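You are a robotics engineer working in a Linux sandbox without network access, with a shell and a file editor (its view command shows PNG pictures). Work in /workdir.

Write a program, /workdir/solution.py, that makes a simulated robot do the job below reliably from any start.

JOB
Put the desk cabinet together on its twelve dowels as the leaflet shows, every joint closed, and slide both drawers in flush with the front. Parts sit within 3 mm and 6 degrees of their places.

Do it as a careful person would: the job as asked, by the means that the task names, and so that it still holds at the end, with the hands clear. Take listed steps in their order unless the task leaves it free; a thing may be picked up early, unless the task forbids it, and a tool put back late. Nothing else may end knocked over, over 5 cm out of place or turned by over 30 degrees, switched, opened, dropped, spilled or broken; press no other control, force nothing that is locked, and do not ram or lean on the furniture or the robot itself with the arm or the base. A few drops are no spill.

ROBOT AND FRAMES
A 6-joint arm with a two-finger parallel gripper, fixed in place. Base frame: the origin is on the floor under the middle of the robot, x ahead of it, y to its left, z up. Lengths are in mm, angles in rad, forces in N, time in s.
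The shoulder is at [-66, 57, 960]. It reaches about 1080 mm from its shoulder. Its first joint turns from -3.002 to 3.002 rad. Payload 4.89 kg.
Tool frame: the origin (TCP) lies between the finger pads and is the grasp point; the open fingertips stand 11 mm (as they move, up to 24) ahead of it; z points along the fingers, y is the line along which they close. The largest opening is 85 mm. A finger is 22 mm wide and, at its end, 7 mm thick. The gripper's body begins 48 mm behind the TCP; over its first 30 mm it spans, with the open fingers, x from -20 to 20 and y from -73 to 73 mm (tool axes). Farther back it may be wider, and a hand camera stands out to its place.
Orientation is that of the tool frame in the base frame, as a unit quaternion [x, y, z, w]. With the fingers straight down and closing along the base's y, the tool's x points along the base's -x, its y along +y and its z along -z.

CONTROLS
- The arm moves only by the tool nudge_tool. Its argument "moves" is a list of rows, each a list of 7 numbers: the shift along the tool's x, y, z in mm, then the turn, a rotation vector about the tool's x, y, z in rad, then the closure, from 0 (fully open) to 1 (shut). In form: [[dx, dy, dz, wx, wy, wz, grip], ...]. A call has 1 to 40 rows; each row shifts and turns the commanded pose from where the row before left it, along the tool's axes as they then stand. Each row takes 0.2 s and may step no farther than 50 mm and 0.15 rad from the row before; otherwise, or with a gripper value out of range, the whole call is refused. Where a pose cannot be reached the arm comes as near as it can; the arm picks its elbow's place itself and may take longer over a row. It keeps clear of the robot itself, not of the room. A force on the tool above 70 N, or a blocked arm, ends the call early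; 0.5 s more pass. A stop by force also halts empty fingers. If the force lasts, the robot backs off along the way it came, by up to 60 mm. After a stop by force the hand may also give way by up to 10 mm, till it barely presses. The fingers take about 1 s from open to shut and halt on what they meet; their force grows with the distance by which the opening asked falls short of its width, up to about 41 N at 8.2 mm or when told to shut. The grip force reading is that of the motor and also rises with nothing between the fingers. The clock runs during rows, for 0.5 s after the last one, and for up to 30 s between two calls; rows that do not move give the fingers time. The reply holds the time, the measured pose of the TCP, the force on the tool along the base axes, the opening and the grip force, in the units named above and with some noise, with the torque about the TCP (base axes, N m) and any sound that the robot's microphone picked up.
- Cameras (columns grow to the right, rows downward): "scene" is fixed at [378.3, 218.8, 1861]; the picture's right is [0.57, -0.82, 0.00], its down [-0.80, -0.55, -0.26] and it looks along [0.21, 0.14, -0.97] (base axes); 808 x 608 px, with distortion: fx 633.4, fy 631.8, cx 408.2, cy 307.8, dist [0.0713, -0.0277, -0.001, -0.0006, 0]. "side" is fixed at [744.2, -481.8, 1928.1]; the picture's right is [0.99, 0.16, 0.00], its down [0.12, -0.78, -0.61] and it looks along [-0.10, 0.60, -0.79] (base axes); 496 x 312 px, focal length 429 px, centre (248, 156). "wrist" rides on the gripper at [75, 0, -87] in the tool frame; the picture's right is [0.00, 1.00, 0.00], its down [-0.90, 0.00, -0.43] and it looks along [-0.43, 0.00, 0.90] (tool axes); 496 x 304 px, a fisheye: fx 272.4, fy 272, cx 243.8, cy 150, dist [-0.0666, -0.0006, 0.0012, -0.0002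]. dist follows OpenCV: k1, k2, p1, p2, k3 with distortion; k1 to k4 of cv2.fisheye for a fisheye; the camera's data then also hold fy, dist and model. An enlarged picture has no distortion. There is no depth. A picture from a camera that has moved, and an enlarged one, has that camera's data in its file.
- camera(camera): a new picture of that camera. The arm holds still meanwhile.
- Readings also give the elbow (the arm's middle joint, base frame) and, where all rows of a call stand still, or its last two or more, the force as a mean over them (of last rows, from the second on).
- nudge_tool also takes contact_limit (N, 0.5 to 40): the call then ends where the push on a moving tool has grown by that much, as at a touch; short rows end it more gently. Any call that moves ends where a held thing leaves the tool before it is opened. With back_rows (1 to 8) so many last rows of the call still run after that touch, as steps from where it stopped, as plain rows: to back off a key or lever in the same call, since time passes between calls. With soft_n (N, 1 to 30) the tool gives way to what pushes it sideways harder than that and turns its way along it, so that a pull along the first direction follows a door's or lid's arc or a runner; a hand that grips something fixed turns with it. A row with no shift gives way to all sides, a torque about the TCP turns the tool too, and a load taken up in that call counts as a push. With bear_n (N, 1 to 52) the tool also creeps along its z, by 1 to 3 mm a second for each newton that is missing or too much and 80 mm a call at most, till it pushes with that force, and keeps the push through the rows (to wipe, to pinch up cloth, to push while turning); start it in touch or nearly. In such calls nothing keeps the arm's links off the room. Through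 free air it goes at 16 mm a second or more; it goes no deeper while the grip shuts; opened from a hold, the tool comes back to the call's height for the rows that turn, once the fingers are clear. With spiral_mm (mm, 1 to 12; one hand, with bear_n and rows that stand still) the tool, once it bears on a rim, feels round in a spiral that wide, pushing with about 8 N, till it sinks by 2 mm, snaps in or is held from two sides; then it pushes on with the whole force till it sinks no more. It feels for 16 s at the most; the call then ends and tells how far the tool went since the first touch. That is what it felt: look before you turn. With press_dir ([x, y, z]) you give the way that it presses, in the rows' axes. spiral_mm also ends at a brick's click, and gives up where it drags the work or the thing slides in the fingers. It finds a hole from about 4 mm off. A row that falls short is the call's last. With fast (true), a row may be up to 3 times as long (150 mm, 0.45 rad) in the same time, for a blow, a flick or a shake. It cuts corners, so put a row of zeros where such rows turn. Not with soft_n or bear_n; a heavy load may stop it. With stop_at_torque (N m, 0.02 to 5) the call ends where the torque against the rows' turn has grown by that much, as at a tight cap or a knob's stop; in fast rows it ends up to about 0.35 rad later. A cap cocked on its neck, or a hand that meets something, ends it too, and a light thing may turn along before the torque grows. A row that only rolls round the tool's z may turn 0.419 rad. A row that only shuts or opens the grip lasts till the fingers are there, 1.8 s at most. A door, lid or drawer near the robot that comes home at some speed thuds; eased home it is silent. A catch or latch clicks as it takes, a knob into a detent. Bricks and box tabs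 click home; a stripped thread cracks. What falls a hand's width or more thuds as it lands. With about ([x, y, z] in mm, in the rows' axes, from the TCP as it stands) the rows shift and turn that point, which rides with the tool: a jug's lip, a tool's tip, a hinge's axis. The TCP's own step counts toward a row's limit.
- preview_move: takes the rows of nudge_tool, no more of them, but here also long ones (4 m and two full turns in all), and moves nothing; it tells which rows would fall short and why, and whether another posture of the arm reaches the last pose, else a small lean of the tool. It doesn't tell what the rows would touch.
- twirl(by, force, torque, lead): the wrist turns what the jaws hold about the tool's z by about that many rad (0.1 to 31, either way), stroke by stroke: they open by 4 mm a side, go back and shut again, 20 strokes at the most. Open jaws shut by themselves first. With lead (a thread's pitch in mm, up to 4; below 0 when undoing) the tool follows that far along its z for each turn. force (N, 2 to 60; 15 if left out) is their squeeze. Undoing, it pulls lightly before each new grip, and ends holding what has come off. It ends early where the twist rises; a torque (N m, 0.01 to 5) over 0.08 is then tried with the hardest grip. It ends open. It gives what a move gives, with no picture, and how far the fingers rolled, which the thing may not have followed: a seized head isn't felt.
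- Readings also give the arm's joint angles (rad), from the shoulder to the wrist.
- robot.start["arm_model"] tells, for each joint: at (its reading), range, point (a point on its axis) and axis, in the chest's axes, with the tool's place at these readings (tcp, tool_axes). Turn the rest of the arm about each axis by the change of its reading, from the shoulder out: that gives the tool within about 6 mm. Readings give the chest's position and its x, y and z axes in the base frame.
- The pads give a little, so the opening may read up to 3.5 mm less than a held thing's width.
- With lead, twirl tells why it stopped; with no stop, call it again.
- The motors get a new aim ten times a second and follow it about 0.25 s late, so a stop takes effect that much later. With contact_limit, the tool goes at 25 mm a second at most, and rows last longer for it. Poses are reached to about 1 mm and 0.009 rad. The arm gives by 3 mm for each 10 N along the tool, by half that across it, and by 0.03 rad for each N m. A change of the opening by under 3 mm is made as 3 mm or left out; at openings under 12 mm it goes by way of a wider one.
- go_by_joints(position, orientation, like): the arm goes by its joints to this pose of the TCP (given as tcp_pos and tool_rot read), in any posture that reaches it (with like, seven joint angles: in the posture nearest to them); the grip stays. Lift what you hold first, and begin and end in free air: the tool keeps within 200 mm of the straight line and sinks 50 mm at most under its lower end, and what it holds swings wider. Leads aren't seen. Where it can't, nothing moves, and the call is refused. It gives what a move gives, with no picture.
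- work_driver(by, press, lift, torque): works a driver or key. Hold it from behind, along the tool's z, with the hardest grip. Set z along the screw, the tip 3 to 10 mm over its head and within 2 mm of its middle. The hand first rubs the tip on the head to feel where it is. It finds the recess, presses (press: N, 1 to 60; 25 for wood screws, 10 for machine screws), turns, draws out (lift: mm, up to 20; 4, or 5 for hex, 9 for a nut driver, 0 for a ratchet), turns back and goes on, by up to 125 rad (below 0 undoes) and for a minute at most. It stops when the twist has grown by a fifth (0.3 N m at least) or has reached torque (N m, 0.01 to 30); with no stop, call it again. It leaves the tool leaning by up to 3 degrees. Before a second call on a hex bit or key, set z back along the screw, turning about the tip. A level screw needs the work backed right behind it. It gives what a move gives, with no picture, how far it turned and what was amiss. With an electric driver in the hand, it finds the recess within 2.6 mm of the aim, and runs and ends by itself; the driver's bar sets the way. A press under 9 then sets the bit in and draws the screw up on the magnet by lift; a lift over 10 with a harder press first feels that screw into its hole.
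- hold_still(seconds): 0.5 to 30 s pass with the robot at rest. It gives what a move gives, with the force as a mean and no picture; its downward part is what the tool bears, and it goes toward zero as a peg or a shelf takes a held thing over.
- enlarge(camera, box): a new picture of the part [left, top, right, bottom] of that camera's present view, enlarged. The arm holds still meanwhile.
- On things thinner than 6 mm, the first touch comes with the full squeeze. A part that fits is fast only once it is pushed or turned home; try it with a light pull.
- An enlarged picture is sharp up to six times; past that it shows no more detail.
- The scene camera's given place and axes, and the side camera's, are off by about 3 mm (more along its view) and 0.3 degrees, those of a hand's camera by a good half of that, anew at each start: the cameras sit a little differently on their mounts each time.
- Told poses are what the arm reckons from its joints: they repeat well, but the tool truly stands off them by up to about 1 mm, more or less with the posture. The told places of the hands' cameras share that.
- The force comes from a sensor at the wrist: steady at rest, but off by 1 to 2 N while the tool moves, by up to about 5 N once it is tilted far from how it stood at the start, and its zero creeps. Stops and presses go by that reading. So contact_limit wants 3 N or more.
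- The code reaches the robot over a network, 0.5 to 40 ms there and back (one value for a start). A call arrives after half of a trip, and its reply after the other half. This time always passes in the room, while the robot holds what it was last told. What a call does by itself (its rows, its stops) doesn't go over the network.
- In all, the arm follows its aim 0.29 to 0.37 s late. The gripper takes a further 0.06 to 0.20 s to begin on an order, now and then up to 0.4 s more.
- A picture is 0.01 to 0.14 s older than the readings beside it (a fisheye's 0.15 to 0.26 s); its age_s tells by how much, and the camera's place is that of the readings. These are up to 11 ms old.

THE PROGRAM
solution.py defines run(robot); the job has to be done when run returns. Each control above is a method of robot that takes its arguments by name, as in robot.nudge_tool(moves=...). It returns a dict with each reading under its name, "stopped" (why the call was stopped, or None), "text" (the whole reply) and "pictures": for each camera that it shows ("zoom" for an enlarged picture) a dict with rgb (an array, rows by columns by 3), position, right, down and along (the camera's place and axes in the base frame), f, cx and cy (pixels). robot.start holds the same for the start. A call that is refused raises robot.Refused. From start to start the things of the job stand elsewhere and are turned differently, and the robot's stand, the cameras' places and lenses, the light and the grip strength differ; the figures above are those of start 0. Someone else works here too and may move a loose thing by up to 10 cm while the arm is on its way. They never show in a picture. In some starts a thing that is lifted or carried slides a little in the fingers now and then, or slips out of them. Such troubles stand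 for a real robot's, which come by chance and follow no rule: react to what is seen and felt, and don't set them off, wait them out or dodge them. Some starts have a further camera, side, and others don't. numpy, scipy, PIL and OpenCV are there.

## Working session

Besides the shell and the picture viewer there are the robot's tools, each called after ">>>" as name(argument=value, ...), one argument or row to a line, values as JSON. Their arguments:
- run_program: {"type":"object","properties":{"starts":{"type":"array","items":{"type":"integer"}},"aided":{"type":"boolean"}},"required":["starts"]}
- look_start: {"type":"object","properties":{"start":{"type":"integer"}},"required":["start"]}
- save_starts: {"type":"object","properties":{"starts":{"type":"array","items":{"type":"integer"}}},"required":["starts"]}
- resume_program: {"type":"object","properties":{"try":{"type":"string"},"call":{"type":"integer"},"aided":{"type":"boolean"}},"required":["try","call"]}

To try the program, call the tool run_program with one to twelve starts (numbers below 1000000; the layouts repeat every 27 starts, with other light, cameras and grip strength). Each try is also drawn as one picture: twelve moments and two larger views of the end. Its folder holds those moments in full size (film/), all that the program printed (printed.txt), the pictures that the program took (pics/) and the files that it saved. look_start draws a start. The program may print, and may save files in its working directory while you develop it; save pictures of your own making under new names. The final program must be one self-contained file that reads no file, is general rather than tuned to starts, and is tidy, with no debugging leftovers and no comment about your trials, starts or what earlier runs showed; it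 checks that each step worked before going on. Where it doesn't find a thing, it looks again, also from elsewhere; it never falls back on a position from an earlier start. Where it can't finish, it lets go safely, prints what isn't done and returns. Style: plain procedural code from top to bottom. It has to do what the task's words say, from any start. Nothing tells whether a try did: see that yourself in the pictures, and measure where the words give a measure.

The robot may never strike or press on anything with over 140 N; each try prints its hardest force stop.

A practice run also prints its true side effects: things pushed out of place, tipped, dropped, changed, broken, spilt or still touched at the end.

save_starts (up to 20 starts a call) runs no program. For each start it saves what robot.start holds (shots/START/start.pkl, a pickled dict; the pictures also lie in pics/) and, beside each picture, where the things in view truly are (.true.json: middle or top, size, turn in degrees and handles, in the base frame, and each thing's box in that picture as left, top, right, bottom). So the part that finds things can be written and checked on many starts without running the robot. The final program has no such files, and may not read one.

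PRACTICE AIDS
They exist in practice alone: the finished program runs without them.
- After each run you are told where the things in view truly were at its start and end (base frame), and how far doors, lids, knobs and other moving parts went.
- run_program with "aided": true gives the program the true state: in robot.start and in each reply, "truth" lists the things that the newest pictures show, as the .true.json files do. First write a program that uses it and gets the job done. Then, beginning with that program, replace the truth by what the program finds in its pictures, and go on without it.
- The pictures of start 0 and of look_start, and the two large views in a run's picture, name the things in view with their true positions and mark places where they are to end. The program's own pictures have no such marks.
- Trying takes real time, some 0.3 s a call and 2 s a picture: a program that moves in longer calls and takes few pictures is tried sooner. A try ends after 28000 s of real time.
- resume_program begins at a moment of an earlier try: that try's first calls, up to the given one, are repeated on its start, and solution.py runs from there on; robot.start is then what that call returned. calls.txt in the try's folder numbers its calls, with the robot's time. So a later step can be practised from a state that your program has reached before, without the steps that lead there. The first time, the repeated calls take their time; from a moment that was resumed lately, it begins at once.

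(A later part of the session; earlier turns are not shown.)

```bash
cd /workdir && cat dev/d_world.py
```

```text
# ---------------------------------------------------------------- the things on the desk
# A thing is a dict with its name, shape and pose T. One that sits in another (its host) or in the hand has its pose there as seat.
# A thing that is lost has no pose, only a trail: the places where it was last, or over which it was carried.
# If the hand itself left it somewhere, it also has the pose that was meant for it.

ROUGH = [5, 5, 2, 0.002, 0.002, 0.1]       # slacks for a fit: on the desk at an unknown height,
FLAT = [5, 5, 0.4, 0.002, 0.002, 0.1]      # on the measured desk,
PLAY = [1, 1, 0.3, 0.004, 0.004, 0.02]     # in a seat,
FREE = [5, 5, 5, 0.1, 0.1, 0.1]            # and lying anyhow
PATCH = 190.0                              # half the side of a patch of the desk that is searched in one picture


def add_thing(name, shape, host=None, seat=None):
    S["things"].append(dict(name=name, shape=shape, T=None, trail=None, meant=None, host=host, seat=seat))


def named(name):
    return next(thing for thing in S["things"] if thing["name"] == name)


def guests(host):
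    return [thing for thing in S["things"] if thing["host"] == host["name"]]


def held():
    return next((thing for thing in S["things"] if thing["host"] == "hand"), None)


def lost():
    return [thing for thing in S["things"] if not thing["host"] and thing["T"] is None]


def pose_of(thing):
    if thing["host"] == "hand":
        return S["tool"] @ thing["seat"]
    if not thing["host"]:
        return thing["T"]
    T = pose_of(named(thing["host"]))
    return None if T is None else T @ thing["seat"]


def known(thing):
    if pose_of(thing) is None:
        raise Trouble("the %s was not found" % thing["name"])
    return pose_of(thing)


def lose(thing, why, meant=None):
    """Forgets where the thing is, so that the next survey searches for it. Gives the trouble to raise."""
    here = pose_of(thing)[:3, 3]
    before = thing["T"][:3, 3] if thing is held() else here
    trail = np.linspace(here, before, 1 + round(np.linalg.norm((here - before)[:2]) / PATCH))
    thing.update(trail=trail * [1, 1, 0] + [0, 0, S["desk"]], meant=meant, host=None, T=None)
    return Trouble("the %s %s" % (thing["name"], why))


def whole(host, but=()):
    """The shape of a thing together with what sits in it."""
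    inside = [guest for guest in guests(host) if not any(guest is other for other in but)]
    seats = [guest["seat"][:3, 3] for guest in inside]
    even = all(any(np.linalg.norm(p * [-1, -1, 1] - q) < 3 for q in seats) for p in seats)
    return dict(joined([(host["shape"], np.eye(4))] + [(guest["shape"], guest["seat"]) for guest in inside]),
                period=host["shape"]["period"] if even else 2 * math.pi)


def bodies(but=(), grow=0.0):
    """The bodies of all things whose place is known, but for the given ones and what sits in them."""
    left_out = [thing["name"] for thing in but if thing]
    return [body for thing in S["things"] if thing["name"] not in left_out and thing["host"] not in left_out and pose_of(thing) is not None
            for body in solids(thing["shape"], pose_of(thing), grow)]


def in_the_way(thing):
    """The bodies that may hide the thing."""
    return bodies([thing, held()]) + (solids(whole(held()), pose_of(held()), 2) if held() else [])


def desk_body():
    return [(shift(z=S["desk"]), np.array([330.0, -800, -50]), np.array([1500.0, 1300, 0]))]


def extent(thing, margin=0.0):
    return corners(solids(whole(thing), pose_of(thing), margin))


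def middle_of(shape, T):
    box = corners(solids(shape, np.eye(4)))
    return at(T, (box.min(0) + box.max(0)) / 2)


def points_on(shape, T, pitch):
    return np.concatenate([at(place, surface([(lo, hi)], pitch)) for place, lo, hi in solids(shape, T)])


def rests_of(shape):
    return [step(rest) for rest in shape.get("rests", [STANDING])]


def flips_of(shape):
    return [about(middle_of(shape, np.eye(4)), math.pi * np.array(axis)) for axis in shape.get("flips", [])]


def rest_of(thing):
    """The number of the rest that comes nearest to how the thing lies."""
    return int(np.argmin([tilt_of(known(thing) @ inv(rest)) for rest in rests_of(thing["shape"])]))


def neighbours(thing, having):
    """The other things on the desk whose shapes have that entry."""
    return [other for other in S["things"] if other is not thing and not other["host"] and other["T"] is not None and having in other["shape"]]


def clearance_map(taken, rim=15):
    """For each place of the desk's chart: how far it lies, seen from above, from the bodies and from a rim along the desk's edge."""
    chart = S["chart"]
    free = ~covered(chart, taken) & ndimage.binary_erosion(chart["desk"], iterations=round(rim / chart["cell"]))
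    return cv2.distanceTransform(free.astype(np.uint8), cv2.DIST_L2, 5) * chart["cell"]


# ---------------------------------------------------------------- getting about

def ways_round(goal, height):
    """Routes to the goal, from the handiest on. A load goes over the desk, and round open drawers, as far as it can."""
    low = [route(S["aim"], goal, height + extra, radius) for extra, radius in ((0, 850), (0, 820), (15, 790), (15, 760), (40, 720))]
    if held():
        drawers = [body for other in neighbours(held(), "tips") if other["shape"] is DRAWER for body in solids(DRAWER, other["T"], 10)]
        clearance = clearance_map(drawers, 40)
        low.sort(key=lambda legs: sum(max(0, 30 - read_off(S["chart"], clearance, T[:3, 3])) for T in legs[1]) // 30)
    return low + [route(S["aim"], goal, height + 130, 720)]


def travel(goal, rest=3):
    """Goes to the goal over the top of everything on the desk, and clear of the leaflet."""
    load = held()
    points = np.concatenate([skin(85)[::7]] + ([points_on(whole(load), load["seat"], 25)] if load else []))
    tops = [corners([body])[:, 2].max() for body in bodies([load, named("leaflet")])]
    tops += [S["desk"] + 75] + [S["desk"] + 135 for _ in lost()]
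    between = [tool_at(q) for q in np.linspace(posture(S["aim"]), posture(goal), 7)]
    height = max(tops) + 18 + max([T[2, 3] - at(T, points)[:, 2].min() for T in between] + [fingertip(0)])
    others = bodies([load])
    for up, across, down in ways_round(goal, height):
        if all(gap(at(T, points), others) > 12 and gap(arm_balls(T), others, 62.0) > 0 for T in across[::2]):
            break
    if S["adrift"]:
        move([S["aim"]] + up + across, rest=1)
        anchor(S["aim"])
        up = across = []
    move(up + across + down, rest=rest)
    if np.linalg.norm((S["tool"] - goal)[:3, 3]) > 8:
        raise Trouble("the arm did not get to where it was sent")


def park():
    """Swings the arm out of the scene camera's sight of the desk."""
    eye = S["overview"]["T"][:3, 3]
    spots = np.array([[x, y, S["desk"]] for x in range(350, 1200, 60) for y in range(-250, 950, 60) if x + 0.9 * y > 680], float)
    rays = unit(spots - eye)
    now = posture(S["aim"])
    options = []
    for swing in (-1.3, -1.0, 1.3, 1.6):
        T = tool_at(np.array([swing, 400, 290, 0, 0, now[5] if held() else 0]))
        clearance = np.linalg.norm(np.cross((arm_balls(T) - eye)[:, None], rays[None]), axis=2).min()
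        options.append((min(clearance, 130) - 10 * abs(swing - now[0]), T))
    travel(max(options, key=lambda option: option[0])[1])


def view_of(point, yaw, far):
    """Goes to where the wrist camera sees the point from that far, looking towards yaw or nearly so."""
    others = bodies([held()]) + desk_body()
    load = points_on(whole(held()), held()["seat"], 15) if held() else np.zeros((1, 3))
    for more, turn, lean in itertools.product((0, 60, 130), (0, 0.35, -0.35, 0.8, -0.8), (0.25, 0)):
        T = viewpoint(point, yaw + turn, lean, far + more)
        if reachable(T) and min(hand_gap(T, S["opening"], others), gap(at(T, load), others)) > 15:
            return travel(T)
    raise Trouble("the hand finds no room to look")


# ---------------------------------------------------------------- finding things

LEANS = [(0, 0, 0)] + [(a * x, a * y, 0) for a in (0.25, 0.5, 0.75) for x, y in ((1, 0), (-1, 0), (0, 1), (0, -1))]


def search_desk(thing, chart):
    """The pose of a thing that stands anywhere on the desk between the other things, or None."""
    shape, others = whole(thing), bodies([thing])

    def weight(result):
        return max(trust(result), 0) ** 2 * evidence(result)

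    found = candidates(chart, shape, chart["desk"] & ~covered(chart, bodies([thing], 6)), 3)
    best = max((fit([chart["view"]], shape, T, ROUGH, (6, 6, 0, 0, 0, 0.08), others) for _, T in found), key=weight)
    T = best[0]
    if shape["period"] > math.pi:
        view = scene_view(corners(solids(shape, T, 15)))
        T = max((fit([view], shape, T @ pose(yaw=yaw), ROUGH, (6, 6, 0, 0, 0, 0.05), others) for yaw in (0, math.pi)), key=weight)[0]
    dbg("  found", thing["name"], T[:3, 3], round(math.degrees(yaw_of(T))), round(best[1], 2), round(trust(best), 2)) #dbg
    return pose(np.r_[T[:2, 3], S["desk"]], yaw_of(T)) if trust(best) > 0.55 else None


def pass_over_known(view):
    """Marks the edges in a picture that the hand and the known things account for, so that a search passes them over."""
    fresh = np.ones(view["img"].shape[:2], np.float32)
    blanks = view["hand"] + (solids(whole(held()), pose_of(held()), 2) if held() else [])
    for thing in S["things"]:
        if thing["host"] or thing["T"] is None:
            continue
        if thing["shape"] is LEAFLET:
            blanks = blanks + solids(LEAFLET, thing["T"], 4)
        for m in fit_along(pose(thing["T"][:3, 3]), [view], whole(thing), thing["T"], ROUGH, None, bodies([thing]))[2]:
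            halves = m["normal"][:, ::-1] * [1, -1] * 2.2 * m["scale"]
            ends = np.round(np.stack([m["uv"] - halves, m["uv"] + halves], 1)).astype(np.int32)
            cv2.polylines(fresh, list(ends), False, 0, int(2 + 1.2 * m["scale"]))
    for box in (corners([body]) for body in blanks):
        if at(inv(view["T"]), box)[:, 2].min() > 5:
            cv2.fillConvexPoly(fresh, cv2.convexHull(np.round(project(view, box)).astype(np.int32)), 0)
    return dict(view, fresh=fresh)


def sight_axes(view, point):
    """A frame at the point whose z runs to the camera."""
    z = unit(view["T"][:3, 3] - point)
    x = unit(np.cross(Y, z))
    return pose(point, R=np.stack([x, np.cross(z, x), z], 1))


def on_top(shape, T, view, others):
    """The pose moved along the line of sight until it is neither in the other things nor mostly behind them."""
    eye, points = view["T"][:3, 3], points_on(shape, T, 8)
    way = unit(eye - middle_of(shape, T))
    for far in range(0, 130, 4):
        if gap(points + far * way, others) > -4 and hidden(eye, points + far * way, others).mean() < 0.6:
            return pose(far * way) @ T
    return T


def guesses(thing, view, spot):
    """How a lost thing may lie round the spot, going by one picture. Each guess has its evidence and its line of sight."""
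    shape, others = whole(thing), bodies([thing])
    chart = chart_of(view, S["desk"], spot - PATCH, spot + PATCH, 1.5, view["T"][:3, 3] - spot)
    free = read_off(S["chart"], S["chart"]["desk"], np.stack([chart["x"], chart["y"]], -1))
    rough = []
    for rest, lean in itertools.product(rests_of(thing["shape"]), LEANS if "rests" in thing["shape"] else LEANS[:1]):
        lie = step([0, 0, 0, *lean]) @ rest
        lie = raised(lie, corners(solids(shape, rest))[:, 2].min() - corners(solids(shape, lie))[:, 2].min())
        found = candidates(chart, dict(joined([(shape, lie)]), period=shape["period"]), free, 1 if any(lean) else 3)
        rough += [(merit * (1 if any(lean) else 1.2), T @ lie) for merit, T in found if merit > 0]
    rough = [T for _, T in sorted(rough, key=lambda pair: -pair[0])[:12]]
    rough += [T @ pose(yaw=math.pi) for T in rough[:2] if shape["period"] > math.pi]
    fits = []
    for T in rough:
        for start in (T, on_top(shape, T, view, others)):
            fits.append(fit_along(sight_axes(view, middle_of(shape, start)), [view], shape, start, FREE, (3, 3, 0, 0, 0, 0.05), others))
    fits = sorted((result for result in fits if trust(result) > 0.4), key=evidence, reverse=True) #dbg
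    for r in fits[:3]: dbg("    guess", thing["name"], middle_of(shape, r[0]), r[0][2, :3] * 100, round(r[1], 2), round(trust(r), 2), round(evidence(r))) #dbg
    dbg_fit("guess " + thing["name"], view, [(shape, r[0]) for r in fits[:1]], others) #dbg
    return [dict(T=result[0], evidence=evidence(result), axes=sight_axes(view, middle_of(shape, result[0]))) for result in fits if trust(result) > 0.4]


def right_way_up(shape, T):
    """The same pose of the shape, flipped to come nearest to one of its rests."""
    T = min((T @ flip for flip in [np.eye(4)] + flips_of(shape)), key=lambda T: min(tilt_of(T @ inv(rest)) for rest in rests_of(shape)))
    x = unit(np.cross(UP, T[:3, 2]) + [1e-6, 0, 0])
    return pose(T[:3, 3], R=np.stack([x, np.cross(T[:3, 2], x), T[:3, 2]], 1)) if shape is DOWEL else T


def levelled(thing, T):
    """The pose near T in which the thing lies exactly in one of its rests, on whatever is beneath it."""
    shape = thing["shape"]
    middle, floor = middle_of(shape, T), S["desk"]
    for body in bodies([thing, held()]):
        top = corners([body])[:, 2].max()
        if floor < top < middle[2] + 1 and gap(np.r_[middle[:2], top - 1][None], [body]) < 0:
            floor = top
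    rest = min(rests_of(shape), key=lambda rest: tilt_of(T @ inv(rest)))
    return pose(np.r_[middle[:2], floor], yaw_of(T @ inv(rest))) @ pose(-middle_of(shape, rest) * [1, 1, 0]) @ rest


def fit_rack(rack, T, views):
    """Fits the rack by itself from near T, and then its panels, which can slide along their slots and lean in them.

    Gives the fit of the whole. If that is good, the panels keep their new seats."""
    others, panels = in_the_way(rack), guests(rack)
    seats = [panel["seat"] for panel in panels]

    def hiding(but=None):
        return others + [body for panel in panels if panel is not but for body in solids(PANEL, T @ panel["seat"], 1)]

    def fit_in_slot(panel):
        slot = T @ pose(RACK_SEATS[int(panel["seat"][1, 3] > 0)])
        lean = math.atan(panel["seat"][2, 1] / panel["seat"][1, 1])
        starts = [slot @ step([0, 0, 0, turn - lean, 0, 0]) @ inv(slot) @ T @ panel["seat"] for turn in (0, -RACK_PLAY, RACK_PLAY)]
        slack, span, front = [5, 0.5, 0.3, 0.02, 0.004, 0.004], (28, 0, 0, 0.02, 0, 0), hiding(panel) + solids(RACK, T)
        seen, score, matches = max((fit_along(slot, views, PANEL, start, slack, span, front) for start in starts), key=evidence)
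        dbg("    in rack", panel["name"], (inv(T) @ seen @ inv(panel["seat"]))[:3, 3], 1000 * turn_of(inv(T) @ seen @ inv(panel["seat"])), round(score, 2)) #dbg
        if score > 0.5:
            panel["seat"] = inv(T) @ seen
        return score > 0.45 or not matches

    for span in ((16, 16, 0, 0, 0, 0.1), None):
        alone = fit(views, RACK, T, PLAY, span, hiding())
        T = alone[0]
        missing = [panel for panel in panels if not fit_in_slot(panel)]
    dbg("    rack alone", round(trust(alone), 2), round(evidence(alone))) #dbg
    if len(missing) == 1 and trust(alone) > 0.72 and evidence(alone) > 35 * len(views):
        missing[0].update(host=None, T=T @ missing[0]["seat"])
        raise lose(missing[0], "is not in the rack")
    result = fit(views, whole(rack), T, FLAT, None, others)
    if result[1] < 0.6:
        for panel, seat in zip(panels, seats):
            panel["seat"] = seat
    return result


def inspect(thing, guessed, in_hole=False):
    """Looks from two sides at the place of these guesses. Gives how far the best fit can be trusted, and its pose.

    A dowel in a hole shares edges with the hole, so there the known edges count as well."""
    shape, others = BARE_DOWEL if in_hole else whole(thing), in_the_way(thing)
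    spot = guessed[0]["axes"][:3, 3]
    views = []
    for turn in (0.9, -0.9):
        thing["T"] = guessed[0]["T"]
        try:
            view_of(spot, bearing(spot) + turn, 250)
        finally:
            thing["T"] = None
        view = wrist_view(corners(solids(shape, guessed[0]["T"], 28)))
        views.append(view if in_hole else pass_over_known(view))
    fits = []
    for guess in guessed[:8]:
        result = [guess["T"]]
        for span in ((4, 4, 22, 0, 0, 0), (1.5, 1.5, 3, 0.12, 0.12, 0.04), None):
            result = fit_along(pose(middle_of(shape, result[0]), R=guess["axes"][:3, :3]), views, shape, result[0], FREE, span, others)
        fits.append(result)
    best = max(fits, key=evidence)
    if thing["shape"] is RACK and guests(thing) and trust(best) < 0.75:
        best = max(best, fit_rack(thing, pose(np.r_[best[0][:2, 3], S["desk"]], yaw_of(best[0])), views), key=trust)
        shape = whole(thing)
    dbg("    inspected", thing["name"], middle_of(shape, best[0]), best[0][2, :3] * 100, round(best[1], 2), round(trust(best), 2), [round(evidence(r)) for r in fits]) #dbg
    for view in views: dbg_fit("inspect " + thing["name"], view, [(shape, best[0])], others) #dbg
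    T = right_way_up(thing["shape"], best[0])
    level, box = levelled(thing, T), corners(solids(shape, np.eye(4)))
    flat = fit_along(pose(level[:3, 3]), views, shape, level, FLAT, (3, 3, 0, 0, 0, 0.08), others)
    dbg("    level", middle_of(shape, flat[0]), round(flat[1], 2), round(trust(flat), 2), round(evidence(flat)), round(np.abs(at(level, box) - at(T, box)).max(), 1)) #dbg
    sure = max(trust(result) * min(1.0, evidence(result) / 28) for result in (flat, best))
    if evidence(flat) > 0.85 * evidence(best) > 0:
        return sure, levelled(thing, flat[0])
    return sure, level if np.abs(at(level, box) - at(T, box)).max() < 2.2 else T


def hunt(thing):
    """Searches for a lost thing where it was left, then patch by patch, first along its trail, with both cameras."""
    if thing["meant"] is not None:
        middle = middle_of(thing["shape"], thing["meant"])
        guessed = [dict(T=about(middle, 0.6 * np.array(lean)) @ thing["meant"], axes=pose(middle)) for lean in LEANS[:5]]
        sure, T = inspect(thing, guessed, thing["shape"] is DOWEL)
        if sure > 0.48:
            return T
    desk = np.array([(x, y, S["desk"]) for x in range(350, 1200, 240) for y in range(-450, 1000, 240)], float)
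    desk = desk[read_off(S["chart"], ndimage.binary_dilation(S["chart"]["desk"], iterations=20), desk)]
    best = (0.55 if S["troubles"] < 3 else 0.45, None)
    for spots, close in itertools.product([desk] if thing["trail"] is None else [thing["trail"], desk], (False, True)):
        if overdue():
            break
        guessed = []
        if not close:
            park()
        for spot in spots:
            patch = spot + np.array([(x, y, 0) for x in (-150, 150) for y in (-150, 150)])
            if close:
                view_of(spot, bearing(spot), 360)
            guessed += guesses(thing, pass_over_known(wrist_view(patch) if close else scene_view(patch)), spot)
        guessed.sort(key=lambda guess: -guess["evidence"])
        for _ in range(min(len(guessed), 4, 1 + len(spots))):
            near = [np.linalg.norm((guess["axes"] - guessed[0]["axes"])[:3, 3]) < 45 for guess in guessed]
            if guessed:
                best = max(best, inspect(thing, list(itertools.compress(guessed, near))), key=lambda found: found[0])
            if best[0] > (0.6 if close else 0.7):
                return best[1]
            guessed = [guess for guess, tried in zip(guessed, near) if not tried]
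    return best[1]


def still_there(thing, view):
    result = fit_along(pose(thing["T"][:3, 3]), [view], whole(thing), thing["T"], ROUGH, (4, 4, 0, 0, 0, 0.03), bodies([thing]))
    dbg("  check", thing["name"], result[0][:3, 3] - thing["T"][:3, 3], round(result[1], 2)) #dbg
    return result[1] > 0.6 or all(m["shown"] < 0.25 for m in result[2])


def survey():
    """Searches for the things that are lost, and for those that a scene picture shows to have moved.

    A lost thing may lie on another and hide it, so the others are judged only once it is found."""
    park()
    S["overview"] = view = scene_view()
    S["chart"] = desk_map(view, S["desk"])
    placed = [thing for thing in S["things"] if not thing["host"] and thing["T"] is not None]
    doubtful = [(thing, scene_view(extent(thing, 25))) for thing in placed if not still_there(thing, view)]
    for thing in lost():
        if thing["trail"] is None:
            thing["T"] = search_desk(thing, S["chart"])
    for thing in lost():
        thing["T"] = hunt(thing)
    moved = [thing for thing, close in doubtful if not still_there(thing, view) and not still_there(thing, close)]
    for thing in moved:
        lose(thing, "has moved")
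    for thing in lost() if moved else []:
        thing["T"] = hunt(thing)


def calibrate():
    """Looks at the base from several sides and solves for the wrist camera's true mount and the desk's height."""
    base = named("base")
    rough = T = known(base)
    sights = []
    for yaw, lean, far in [(0, 0.5, 270), (1.3, 0.3, 300), (2.4, 0, 270), (0.6, 0, 300), (-1.3, 0.3, 300), (-2.6, 0, 270)]:
        travel(viewpoint(at(T, (0, 0, BASE_TOP)), bearing(T[:3, 3]) + yaw, lean, far))
        view = wrist_view(corners(solids(BASE, T, 14)))
        seen, score, matches = fit([view], BASE, T, [5, 5, 5, 0.02, 0.02, 0.1], (14, 14, 6, 0, 0, 0.03), bodies([base]))
        dbg("cal", seen[:3, 3], turn_of(seen) * 1000, round(score, 2)) #dbg
        if score < 0.65 or np.linalg.norm(seen[:2, 3] - T[:2, 3]) > (12 if sights else 20):
            base.update(T=None, trail=None)
            raise Trouble("the base is not where it was seen")
        sights += matches
        T = pose(seen[:3, 3], yaw_of(seen))

    def misfit(x):
        place = T @ step([x[0], x[1], x[2], 0, 0, x[3]])
        errors = [x[4:] / np.repeat([0.7, 0.0012], 3)]
        for m in sights:
            view = dict(m["view"], T=m["view"]["T"] @ step(x[4:]))
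            errors.append(np.sqrt(m["vote"]) * dot(project(view, at(place, m["P"])) - m["uv"], m["normal"]))
        return np.concatenate(errors)

    x = optimize.least_squares(misfit, np.zeros(10), x_scale="jac").x
    if np.sqrt(np.mean(misfit(x) ** 2)) > 1.2:
        base.update(T=None, trail=None)
        raise Trouble("the pictures of the base do not agree")
    base["T"] = T @ step([x[0], x[1], x[2], 0, 0, x[3]])
    S.update(mount=step(x[4:]), desk=base["T"][2, 3], scene_error=pose(base["T"][:3, 3] - rough[:3, 3]))
    for thing in S["things"]:
        if thing["T"] is not None and thing is not base:
            thing["T"] = S["scene_error"] @ thing["T"]
    dbg("calibrated", base["T"][:3, 3], math.degrees(yaw_of(base["T"])), x[4:7], x[7:] * 1000, "rms", np.sqrt(np.mean(misfit(x) ** 2))) #dbg


def look(thing):
    """Corrects, by a wrist picture from here, the pose of a thing on the desk. Gives the picture."""
    view = wrist_view(extent(thing, 14))
    shifty = [guest for guest in guests(thing) if "tips" in thing["shape"] or thing["shape"] is BASE and guest["shape"] in (PANEL, DRAWER)]
    shape = BARE_DOWEL if thing["shape"] is DOWEL else whole(thing, shifty)
    others = in_the_way(thing) + [body for guest in shifty for body in solids(guest["shape"], pose_of(guest), 1)]
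    score = -1.0
    for span, gain in ((None, 0), ((4, 4, 0, 0, 0, 0.03), 0.03), ((24, 24, 0, 0, 0, 0.2), 0.08)):
        if score + 2.5 * gain < 1:
            tried = fit_along(pose(np.r_[thing["T"][:2, 3], S["desk"]]), [view], shape, thing["T"], FLAT, span, others)
            dbg("  look", thing["name"], tried[0][:3, 3] - thing["T"][:3, 3], round(1000 * yaw_of(tried[0] @ inv(thing["T"]))), round(tried[1], 2)) #dbg
            if tried[1] > score + gain:
                T, score, _ = tried
    if thing["shape"] is RACK and guests(thing) and score < 0.72:
        T, score = max((T, score), fit_rack(thing, thing["T"], [view])[:2], key=lambda found: found[1])
        shape = whole(thing) #dbg
        dbg("  rack and panels", T[:3, 3] - thing["T"][:3, 3], round(score, 2)) #dbg
    dbg_fit(thing["name"], view, [(shape, T)], others) #dbg
    if score < (0.5 if shifty and "tips" in thing["shape"] else 0.58):
        raise lose(thing, "is not where it was seen")
    thing["T"] = pose(np.r_[T[:2, 3], thing["T"][2, 3]], yaw_of(T @ inv(thing["T"]))) @ pose(R=thing["T"][:3, :3])
    return view


def look_in_seat(thing, view, slack=PLAY, span=(2, 2, 0, 0, 0, 0.03)):
    """Corrects the pose of a thing in its host by a picture. Tells whether the picture shows it there."""
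    T, score, _ = fit([view], thing["shape"], pose_of(thing), slack, span, in_the_way(thing))
    dbg("  seat", thing["name"], (inv(pose_of(thing)) @ T)[:3, 3], 1000 * turn_of(inv(pose_of(thing)) @ T), round(score, 2)) #dbg
    if score > 0.5:
        change = inv(named(thing["host"])["T"]) @ T @ inv(thing["seat"])
        for part in [thing] + [other for other in guests(named(thing["host"])) if other.get("stands on") == thing["name"]]:
            part["seat"] = change @ part["seat"]
    return score > 0.5


def look_at_parts(host, parts, view, span=(2, 2, 0, 0, 0, 0.03)):
    """Corrects by a picture how the host itself stands, and then these parts, which have play in it."""
    others = in_the_way(host) + [body for guest in guests(host) for body in solids(guest["shape"], pose_of(guest))]
    T, score, _ = fit([view], host["shape"], host["T"], PLAY, None, others)
    dbg("  base alone", (inv(host["T"]) @ T)[:3, 3], round(1000 * yaw_of(inv(host["T"]) @ T)), round(score, 2)) #dbg
    if score > 0.5:
        host["T"] = pose(np.r_[T[:2, 3], S["desk"]], yaw_of(T))
    for part in parts:
        look_in_seat(part, view, span=span)


def edge_on(thing):
    """Whether the held thing is a panel between the pads, of which the wrist camera sees only the edges."""
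    return thing["shape"] is PANEL and thing["grip"]["width"] < 10


def look_in_hand(least=0.7):
    """Corrects how the held thing sits in the fingers; it may have slid along the pads or turned between them.

    Gives False for a panel that seems to have done so, by a score under the least; a picture of its edges does not tell how."""
    thing = held()
    view = wrist_view(extent(thing, 10))
    T, closing = view["tool"] @ thing["seat"], view["tool"][:3, 1]
    level = unit(np.cross(UP, closing))
    pads = pose(at(view["tool"], (0, 0, 12)), R=np.stack([level, closing, np.cross(level, closing)], 1))
    shape, across = (BARE_DOWEL, 0) if thing["shape"] is DOWEL else (HELD_PANEL, 0) if edge_on(thing) else (whole(thing), 1)
    sag = 0.02 if thing["shape"] is DRAWER else 0.004
    score = -1.0
    for slide, swing, gain in ((0, 0, 0), (26, 0.02, 0.05), (9, 0.25, 0.06), (26, 0.6, 0.15))[:1 if edge_on(thing) else 4]:
        if score + 2.5 * gain < 1:
            slack = [0.1 + 2 * across, 0.3, 2, sag, 0.05, 0.004] if slide else [0.1 + 0.3 * across, 0.3, 0.4, sag, 0.01, 0.004]
            tried = fit_along(pads, [view], shape, T, slack, ((4 + 20 * swing) * across, 0, slide, 0, swing, 0) if slide else None, bodies([thing]))
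            dbg("  in hand", thing["name"], (inv(pads) @ tried[0] @ inv(T) @ pads)[:3, 3], 1000 * turn_of(inv(pads) @ tried[0] @ inv(T) @ pads), round(tried[1], 2)) #dbg
            if tried[1] > score + 1.6 * gain:
                seen, score, _ = tried
    dbg_fit("held " + thing["name"], view, [(shape, seen)], bodies([thing])) #dbg
    if score > 0.45:
        thing["seat"] = inv(view["tool"]) @ seen
    return score > least or not edge_on(thing)
```

```bash
cd /workdir && sed -n 1,385p dev/b_vision.py
```

```text
# ---------------------------------------------------------------- poses

def pose(p=(0, 0, 0), yaw=0.0, R=None):
    T = np.eye(4)
    T[:3, :3] = Rotation.from_rotvec([0, 0, yaw]).as_matrix() if R is None else R
    T[:3, 3] = p
    return T


def step(v):
    """The pose of a shift v[:3] and a rotation vector v[3:]."""
    return pose(v[:3], R=Rotation.from_rotvec(np.array(v[3:], float)).as_matrix())


def shift(x=0.0, y=0.0, z=0.0):
    return pose((x, y, z))


def inv(T):
    return np.linalg.inv(T)


def at(T, P):
    return np.asarray(P, float) @ T[:3, :3].T + T[:3, 3]


def about(point, turn):
    return pose(point) @ step([0, 0, 0, *turn]) @ inv(pose(point))


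def dot(a, b):
    return (a * b).sum(-1)


def yaw_of(T):
    return math.atan2(T[1, 0], T[0, 0])


def turn_of(T):
    return Rotation.from_matrix(T[:3, :3]).as_rotvec()


def tilt_of(T):
    return math.acos(min(1.0, max(-1.0, T[2, 2])))


def wrap(a, period=2 * math.pi):
    return (a + period / 2) % period - period / 2


def unit(v):
    v = np.asarray(v, float)
    return v / np.maximum(np.linalg.norm(v, axis=-1, keepdims=True), 1e-9)


# ---------------------------------------------------------------- fitting a shape's edges to pictures

def project(view, P):
    Q = at(inv(view["T"]), P)
    q = Q[..., :2] / np.maximum(Q[..., 2:], 1e-3)
    if "bend" in view:
        r2 = np.minimum((q ** 2).sum(-1, keepdims=True), 1.2)
        q = q * (1 + view["bend"][0] * r2 + view["bend"][1] * r2 ** 2)
    return q * view["f"] + view["c"]


def as_view(picture, mount=np.eye(4), hand=()):
    R = Rotation.from_matrix(np.stack([picture["right"], picture["down"], picture["along"]], 1)).as_matrix()
    view = dict(T=pose(picture["position"], R=R) @ mount, f=np.array([picture["f"], picture.get("fy", picture["f"])]),
                c=np.array([picture["cx"], picture["cy"]]), img=np.log(picture["rgb"].astype(np.float32) + 20), hand=list(hand))
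    if picture.get("model") == "radial":
        view["bend"] = picture["dist"][:2]
    return view


def segment(a, b, pitch):
    a, b = np.array(a, float), np.array(b, float)
    n = max(1, int(round(np.linalg.norm(b - a) / pitch - 0.3)))
    return a + np.outer((np.arange(n) + 0.5) / n, b - a), np.tile(unit(b - a), (n, 1))


def box_edges(box):
    edges = []
    for axis in range(3):
        for i in (0, 1):
            for j in (0, 1):
                a = np.zeros(3)
                a[(axis + 1) % 3], a[(axis + 2) % 3] = box[i][(axis + 1) % 3], box[j][(axis + 2) % 3]
                b = a.copy()
                a[axis], b[axis] = box[0][axis], box[1][axis]
                edges.append((a, b))
    return edges


def joined(members):
    """One shape made of several, given as (shape, its pose in the whole)."""
    return dict(members=list(members), period=2 * math.pi)


def outline(shape, eye):
    """Points on a shape's edges and the edges' directions, for an eye given in the shape's frame."""
    if "members" in shape:
        found = [(outline(member, at(inv(T), eye)), T) for member, T in shape["members"]]
        return np.concatenate([at(T, P) for (P, _), T in found]), np.concatenate([D @ T[:3, :3].T for (_, D), T in found])
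    pitch = shape.get("pitch", 4.0)
    lines = list(shape.get("lines", []))
    rings = list(shape.get("rings", []))
    for box in shape.get("boxes", []):
        lines += box_edges(box)
    found = []
    for a, b, radius in shape.get("rods", []):
        a, b = np.array(a, float), np.array(b, float)
        axis = unit(b - a)
        out = eye - a - axis * ((eye - a) @ axis)
        far = np.linalg.norm(out)
        if far > 2 * radius:
            k = radius / far
            for side in (-1, 1):
                rim = radius * (k * out / far + side * math.sqrt(1 - k * k) * np.cross(axis, out / far))
                found.append(segment(a + rim, b + rim, 1.5))
    for centre, axis, radius, *faces in rings:
        axis, sight = np.array(axis, float), unit(eye - np.array(centre))
        u = np.roll(np.abs(axis), 1)
        angle = np.arange(20)[:, None] * math.pi / 10
        spoke = np.cos(angle) * u + np.sin(angle) * np.cross(axis, u)
        shown = [(math.cos(a) * spoke + math.sin(a) * axis) @ sight > 0 for a in np.radians(faces)]
        keep = shown[0] != shown[1] if faces else np.full(20, sight @ axis > 0)
        found.append(((centre + radius * spoke)[keep], np.cross(axis, spoke)[keep]))
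    found += [segment(a, b, pitch) for a, b in lines]
    return np.concatenate([f[0] for f in found]), np.concatenate([f[1] for f in found])


def solids(shape, T, grow=0.0):
    """A shape's body as a list of (pose, low corner, high corner)."""
    if "members" in shape:
        return [body for member, place in shape["members"] for body in solids(member, T @ place, grow)]
    return [(T, np.array(lo) - grow, np.array(hi) + grow) for lo, hi in shape.get("boxes", []) + shape.get("bulk", [])]


def hidden(eye, P, bodies):
    behind = np.zeros(len(P), bool)
    for T, lo, hi in bodies:
        back = inv(T)
        e = at(back, eye)
        d = at(back, P) - e
        d[np.abs(d) < 1e-9] = 1e-9
        t0, t1 = (lo - e) / d, (hi - e) / d
        enter, leave = np.minimum(t0, t1).max(1), np.maximum(t0, t1).min(1)
        behind |= (enter < leave) & (enter < 1) & (leave > 0)
    return behind


def edge_profiles(view, shape, T, others, reach):
    """For each visible edge point: how much the picture looks like an edge, along the edge's normal."""
    eye = view["T"][:3, 3]
    P, D = outline(shape, at(inv(T), eye))
    W = at(T, P)
    uv = project(view, W)
    size = np.array(view["img"].shape[1::-1])
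    along = project(view, at(T, P + D)) - uv
    scale = view["f"][0] / np.linalg.norm(W - eye, axis=1)
    facing = (np.linalg.norm(along, axis=1) > 0.3 * scale) & ~hidden(eye, W, solids(shape, T, -0.08))
    keep = facing & (uv > 4).all(1) & (uv < size - 5).all(1) & (at(inv(view["T"]), W)[:, 2] > 20)
    keep[keep] = ~hidden(eye, W[keep], list(others) + view["hand"])
    if keep.sum() < 3:
        return None
    P, uv, along = P[keep], uv[keep], unit(along[keep])
    normal = along[:, ::-1] * [1, -1]
    n = int(min(90, (reach + 2) * np.median(scale[keep]))) + 6
    s = np.arange(-n, n + 1)
    colour = 0
    for k in (-2, -1, 1, 2, 0):
        q = (uv[:, None] + s[None, :, None] * normal[:, None] + k * along[:, None]).astype(np.float32)
        colour = colour + cv2.remap(view["img"], q[..., 0], q[..., 1], cv2.INTER_LINEAR, borderMode=cv2.BORDER_REPLICATE) / 5
    slope = ndimage.gaussian_filter1d(colour, 1.0, axis=1, order=1, mode="nearest")
    tint = slope - slope.mean(2, keepdims=True)
    g = np.sqrt(slope.mean(2) ** 2 + 4 * (tint ** 2).sum(2))
    left, right = np.roll(g, 1, 1), np.roll(g, -1, 1)
    peak = (g >= left) & (g > right)
    peak[:, [0, -1]] = False
    where = s + np.clip(0.5 * (left - right) / np.minimum(left - 2 * g + right, -1e-9), -0.5, 0.5)
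    rival = ndimage.maximum_filter1d(g, 2 * int(4 * np.median(scale[keep])) + 1, axis=1)    # wood grain is faint next to a true edge
    strength = np.where(peak, g ** 2 / (g ** 2 + EDGE_CONTRAST ** 2), 0) * (0.5 + 0.5 * g / np.maximum(rival, 1e-6))
    if "fresh" in view:
        strength *= cv2.remap(view["fresh"], q[..., 0], q[..., 1], cv2.INTER_LINEAR)
    return dict(view=view, P=P, uv=uv, normal=normal, where=where, strength=strength, n=n, scale=np.median(scale[keep]),
                shown=keep.sum() / facing.sum())


def offsets(prof, T):
    return ((project(prof["view"], at(T, prof["P"])) - prof["uv"]) * prof["normal"]).sum(1)


def jacobian(prof, T):
    d = offsets(prof, T)
    return d, np.stack([(offsets(prof, T @ step(np.eye(6)[k] * h)) - d) / h for k, h in enumerate([0.1] * 3 + [1e-3] * 3)], 1)


def nearest_edge(prof, d, width):
    vote = prof["strength"] * np.exp(-0.5 * ((prof["where"] - d[:, None]) / width) ** 2)
    best = vote.argmax(1)
    rows = np.arange(len(d))
    return prof["where"][rows, best], vote[rows, best]


def search(views, shape, T, span, others):
    """The best pose on a grid round T; span gives the half range along and about each of the shape's axes."""
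    span = np.array(span, float)
    arm = np.abs(outline(shape, at(inv(T), views[0]["T"][:3, 3]))[0]).max()
    extent = span * np.repeat([1.0, arm], 3)
    profs = [p for p in (edge_profiles(v, shape, T, others, np.linalg.norm(extent)) for v in views) if p]
    if not profs:
        return T
    cell = max(extent.max() / 12, 1.5 / min(p["scale"] for p in profs))
    while np.prod(2 * np.ceil(extent / cell) + 1) > 12000:
        cell *= 1.1
    axes = [np.linspace(-s, s, 2 * int(np.ceil(e / cell)) + 1) for s, e in zip(span, extent)]
    grid = np.stack(np.meshgrid(*axes, indexing="ij"), -1).reshape(-1, 6).astype(np.float32)
    total = 0
    for p in profs:
        width = max(1.0, 0.6 * cell * p["scale"])
        soft = p["strength"].copy()
        for k in range(1, int(2 * width) + 1):
            near = p["strength"] * math.exp(-0.5 * (k / width) ** 2)
            soft[:, k:] = np.maximum(soft[:, k:], near[:, :-k])
            soft[:, :-k] = np.maximum(soft[:, :-k], near[:, k:])
        J = jacobian(p, T)[1].astype(np.float32)
        for i in range(len(J)):
            total = total + soft[i][np.clip((grid @ J[i] + p["n"] + 0.5).astype(int), 0, 2 * p["n"])]
    total = total * (1 - 0.01 * ((grid / np.maximum(span, 1e-6)) ** 2).sum(1))
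    return T @ step(grid[np.argmax(total)].astype(float))


def fit(views, shape, T, slack, span=None, others=()):
    """Fits a shape's pose to the pictures' edges. slack: how far it may go along and about each of its axes.

    Gives the pose, the share of its visible edges that the pictures show, and the matched edge points."""
    if span is not None:
        span = np.array(span, float)
        T = search(views, shape, T, span, others)
        if span[:3].max() > 6:
            T = search(views, shape, T, span / 4, others)
    slack = np.array(slack, float)
    gone = np.zeros(6)
    for widths in ((3.0, 2.5, 2.0), (1.5, 1.2, 1.0, 1.0)):
        profs = [p for p in (edge_profiles(v, shape, T, others, 2.0) for v in views) if p]
        if not profs:
            return T, 0.0, []
        for width in widths:
            H, b = np.eye(6), -gone
            for p in profs:
                d, J = jacobian(p, T)
                where, vote = nearest_edge(p, d, width)
                J = J * slack
                H = H + J.T @ (J * vote[:, None])
                b = b + J.T @ (vote * (where - d))
            move = np.linalg.solve(H, b)
            gone = gone + move
            T = T @ step(move * slack)
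    matches = []
    for p in profs:
        where, vote = nearest_edge(p, offsets(p, T), 1.2)
        matches.append(dict(p, uv=p["uv"] + where[:, None] * p["normal"], vote=vote))
    return T, float(np.concatenate([m["vote"] for m in matches]).mean()), matches


def fit_along(axes, views, shape, T, slack, span=None, others=()):
    """As fit, with slack and span told in the frame axes."""
    seat = inv(axes) @ T
    axes, score, matches = fit(views, joined([(shape, seat)]), axes, slack, span, others)
    return axes @ seat, score, matches


def evidence(result):
    """How strongly a fit speaks for the thing being there: the edges that were seen, less those that were missed."""
    return sum((m["vote"] - 0.35).sum() for m in result[2])


def trust(result):
    """A fit's score, cut down if most of the thing is out of sight."""
    return result[1] * min(1.0, max([m["shown"] for m in result[2]] + [0]) / 0.6)


# ---------------------------------------------------------------- searching a picture of the desk
# A chart is a grid of places on the desk, into which a picture is redrawn as if seen from above.

def chart_of(view, height, low, high, cell, eye=(0.3, 0.2, 3000.0)):
    x, y = np.meshgrid(np.arange(low[0], high[0], cell), np.arange(low[1], high[1], cell))
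    return dict(view=view, x=x, y=y, height=height, cell=cell, eye=np.array(eye), layers={})


def from_above(chart, z):
    """The picture redrawn for things at this height over the desk, and where it has something to tell."""
    view = chart["view"]
    uv = project(view, np.stack([chart["x"], chart["y"], np.full_like(chart["x"], chart["height"] + z)], -1)).astype(np.float32)
    inside = (uv > 5).all(2) & (uv < np.array(view["img"].shape[1::-1]) - 6).all(2)
    if "fresh" in view:
        inside &= cv2.erode(cv2.remap(view["fresh"], uv[..., 0], uv[..., 1], cv2.INTER_LINEAR), np.ones((2, 2), np.uint8)) > 0.9
    return cv2.remap(view["img"], uv[..., 0], uv[..., 1], cv2.INTER_LINEAR, borderMode=cv2.BORDER_REPLICATE), inside


def desk_map(view, height):
    """A chart of all within the arm's reach, with the places that lie on the desk's green top."""
    chart = chart_of(view, height, (100, -600), (1400, 1100), 2.5)
    flat, inside = from_above(chart, 0)
    flat = cv2.GaussianBlur(flat, (0, 0), 1.5)
    green = flat[..., 1] - (flat[..., 0] + flat[..., 2]) / 2
    limit = 0.35 * np.percentile(green[inside], 88) + 0.65 * np.percentile(green[inside], 20)
    top = ndimage.binary_opening((green > limit) & inside, iterations=3)
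    labels = ndimage.label(top)[0]
    top = labels == np.argmax(np.bincount(labels.ravel())[1:]) + 1
    hull = cv2.convexHull(np.argwhere(top)[:, ::-1].astype(np.int32))
    chart["desk"] = cv2.fillConvexPoly(np.zeros(top.shape, np.uint8), hull, 1) > 0
    return chart


def edge_layer(chart, z, direction):
    """How much each place of the chart looks like an edge at height z that runs in this direction (in 15 degree steps)."""
    if z not in chart["layers"]:
        flat, inside = from_above(chart, z)
        flat = cv2.GaussianBlur(flat, (0, 0), 0.6)
        grey = flat.mean(2, keepdims=True)
        flat = np.concatenate([grey, 2 * (flat - grey)], 2)
        gx, gy = cv2.Scharr(flat, cv2.CV_32F, 1, 0) / 32, cv2.Scharr(flat, cv2.CV_32F, 0, 1) / 32
        xx, yy, xy = dot(gx, gx), dot(gy, gy), dot(gx, gy)
        chart["layers"][z] = dict(c=(yy - xx) / (xx + yy + 1e-9), s=-2 * xy / (xx + yy + 1e-9), g=inside * (xx + yy) / (xx + yy + 0.07 ** 2))
    layer = chart["layers"][z]
    if direction not in layer:
        a = direction * math.pi / 6
        along = np.maximum(layer["c"] * math.cos(a) + layer["s"] * math.sin(a), 0) ** 3 * layer["g"]
        layer[direction] = ((cv2.dilate(along, np.ones((3, 3), np.uint8)) + along) * 127).astype(np.uint8)
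    return layer[direction]


def corners(bodies):
    return np.concatenate([at(T, [(x, y, z) for x in (lo[0], hi[0]) for y in (lo[1], hi[1]) for z in (lo[2], hi[2])]) for T, lo, hi in bodies])


def cells_of(chart, P):
    return np.round((P[..., :2] - [chart["x"][0, 0], chart["y"][0, 0]]) / chart["cell"]).astype(np.int32)


def read_off(chart, values, P):
    cells = np.clip(cells_of(chart, P), 0, np.array(values.shape[::-1]) - 1)
    return values[cells[..., 1], cells[..., 0]]


def covered(chart, bodies):
    mask = np.zeros(chart["x"].shape, np.uint8)
    for body in bodies:
        cv2.fillConvexPoly(mask, cv2.convexHull(cells_of(chart, corners([body]))), 1)
    return mask > 0


def overlap(sizes, by):
    """The parts of two equal grids that cover each other when the second is read that many cells further on."""
    return tuple(slice(max(0, -k), n - max(0, k)) for n, k in zip(sizes, by)), tuple(slice(max(0, k), n + min(0, k)) for n, k in zip(sizes, by))


def candidates(chart, shape, free, count):
    """The poses on the free places of the chart in which the shape's edges match it best, each after its merit."""
    cell, body = chart["cell"], solids(shape, np.eye(4), -0.02)
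    best, best_yaw = np.full(free.shape, -1e3, np.float32), np.zeros(free.shape, np.float32)
    for yaw in np.arange(0, shape["period"], np.clip(2.8 * cell / np.abs(corners(body)[:, :2]).max(), 0.04, 0.15)):
        eye = at(pose(yaw=-yaw), chart["eye"])
        P, D = outline(shape, eye)
        D = D[:, :2] - D[:, 2:] * eye[:2] / eye[2]
        seen = np.flatnonzero((np.linalg.norm(D, axis=1) > 0.3) & ~hidden(eye, P, body))
        some = seen[np.linspace(0, len(seen) - 1, min(110, len(seen))).astype(int)]
        cells = np.round(at(pose(yaw=yaw), P[some])[:, 1::-1] / cell).astype(int)
        directions = np.round((np.arctan2(D[some, 1], D[some, 0]) + yaw) * 12 / math.pi).astype(int) % 12
        total = np.zeros(free.shape, np.uint16)
        for by, level, direction in zip(cells, np.round(P[some, 2] / (2.8 * cell)), directions):
            here, there = overlap(free.shape, by)
            total[here] += edge_layer(chart, level * 2.8 * cell, direction)[there]
        merit = (total * np.float32(1 / 254 / len(some)) - 0.2) * len(seen)
        best_yaw[merit > best] = yaw
        best = np.maximum(best, merit)
    best[~free] = -1e3
    found = []
    for _ in range(count):
        j, i = np.unravel_index(np.argmax(best), best.shape)
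        found.append((float(best[j, i]), pose((chart["x"][j, i], chart["y"][j, i], chart["height"]), best_yaw[j, i])))
        best[max(0, j - 8):j + 9, max(0, i - 8):i + 9] = -1e3
    return found
```

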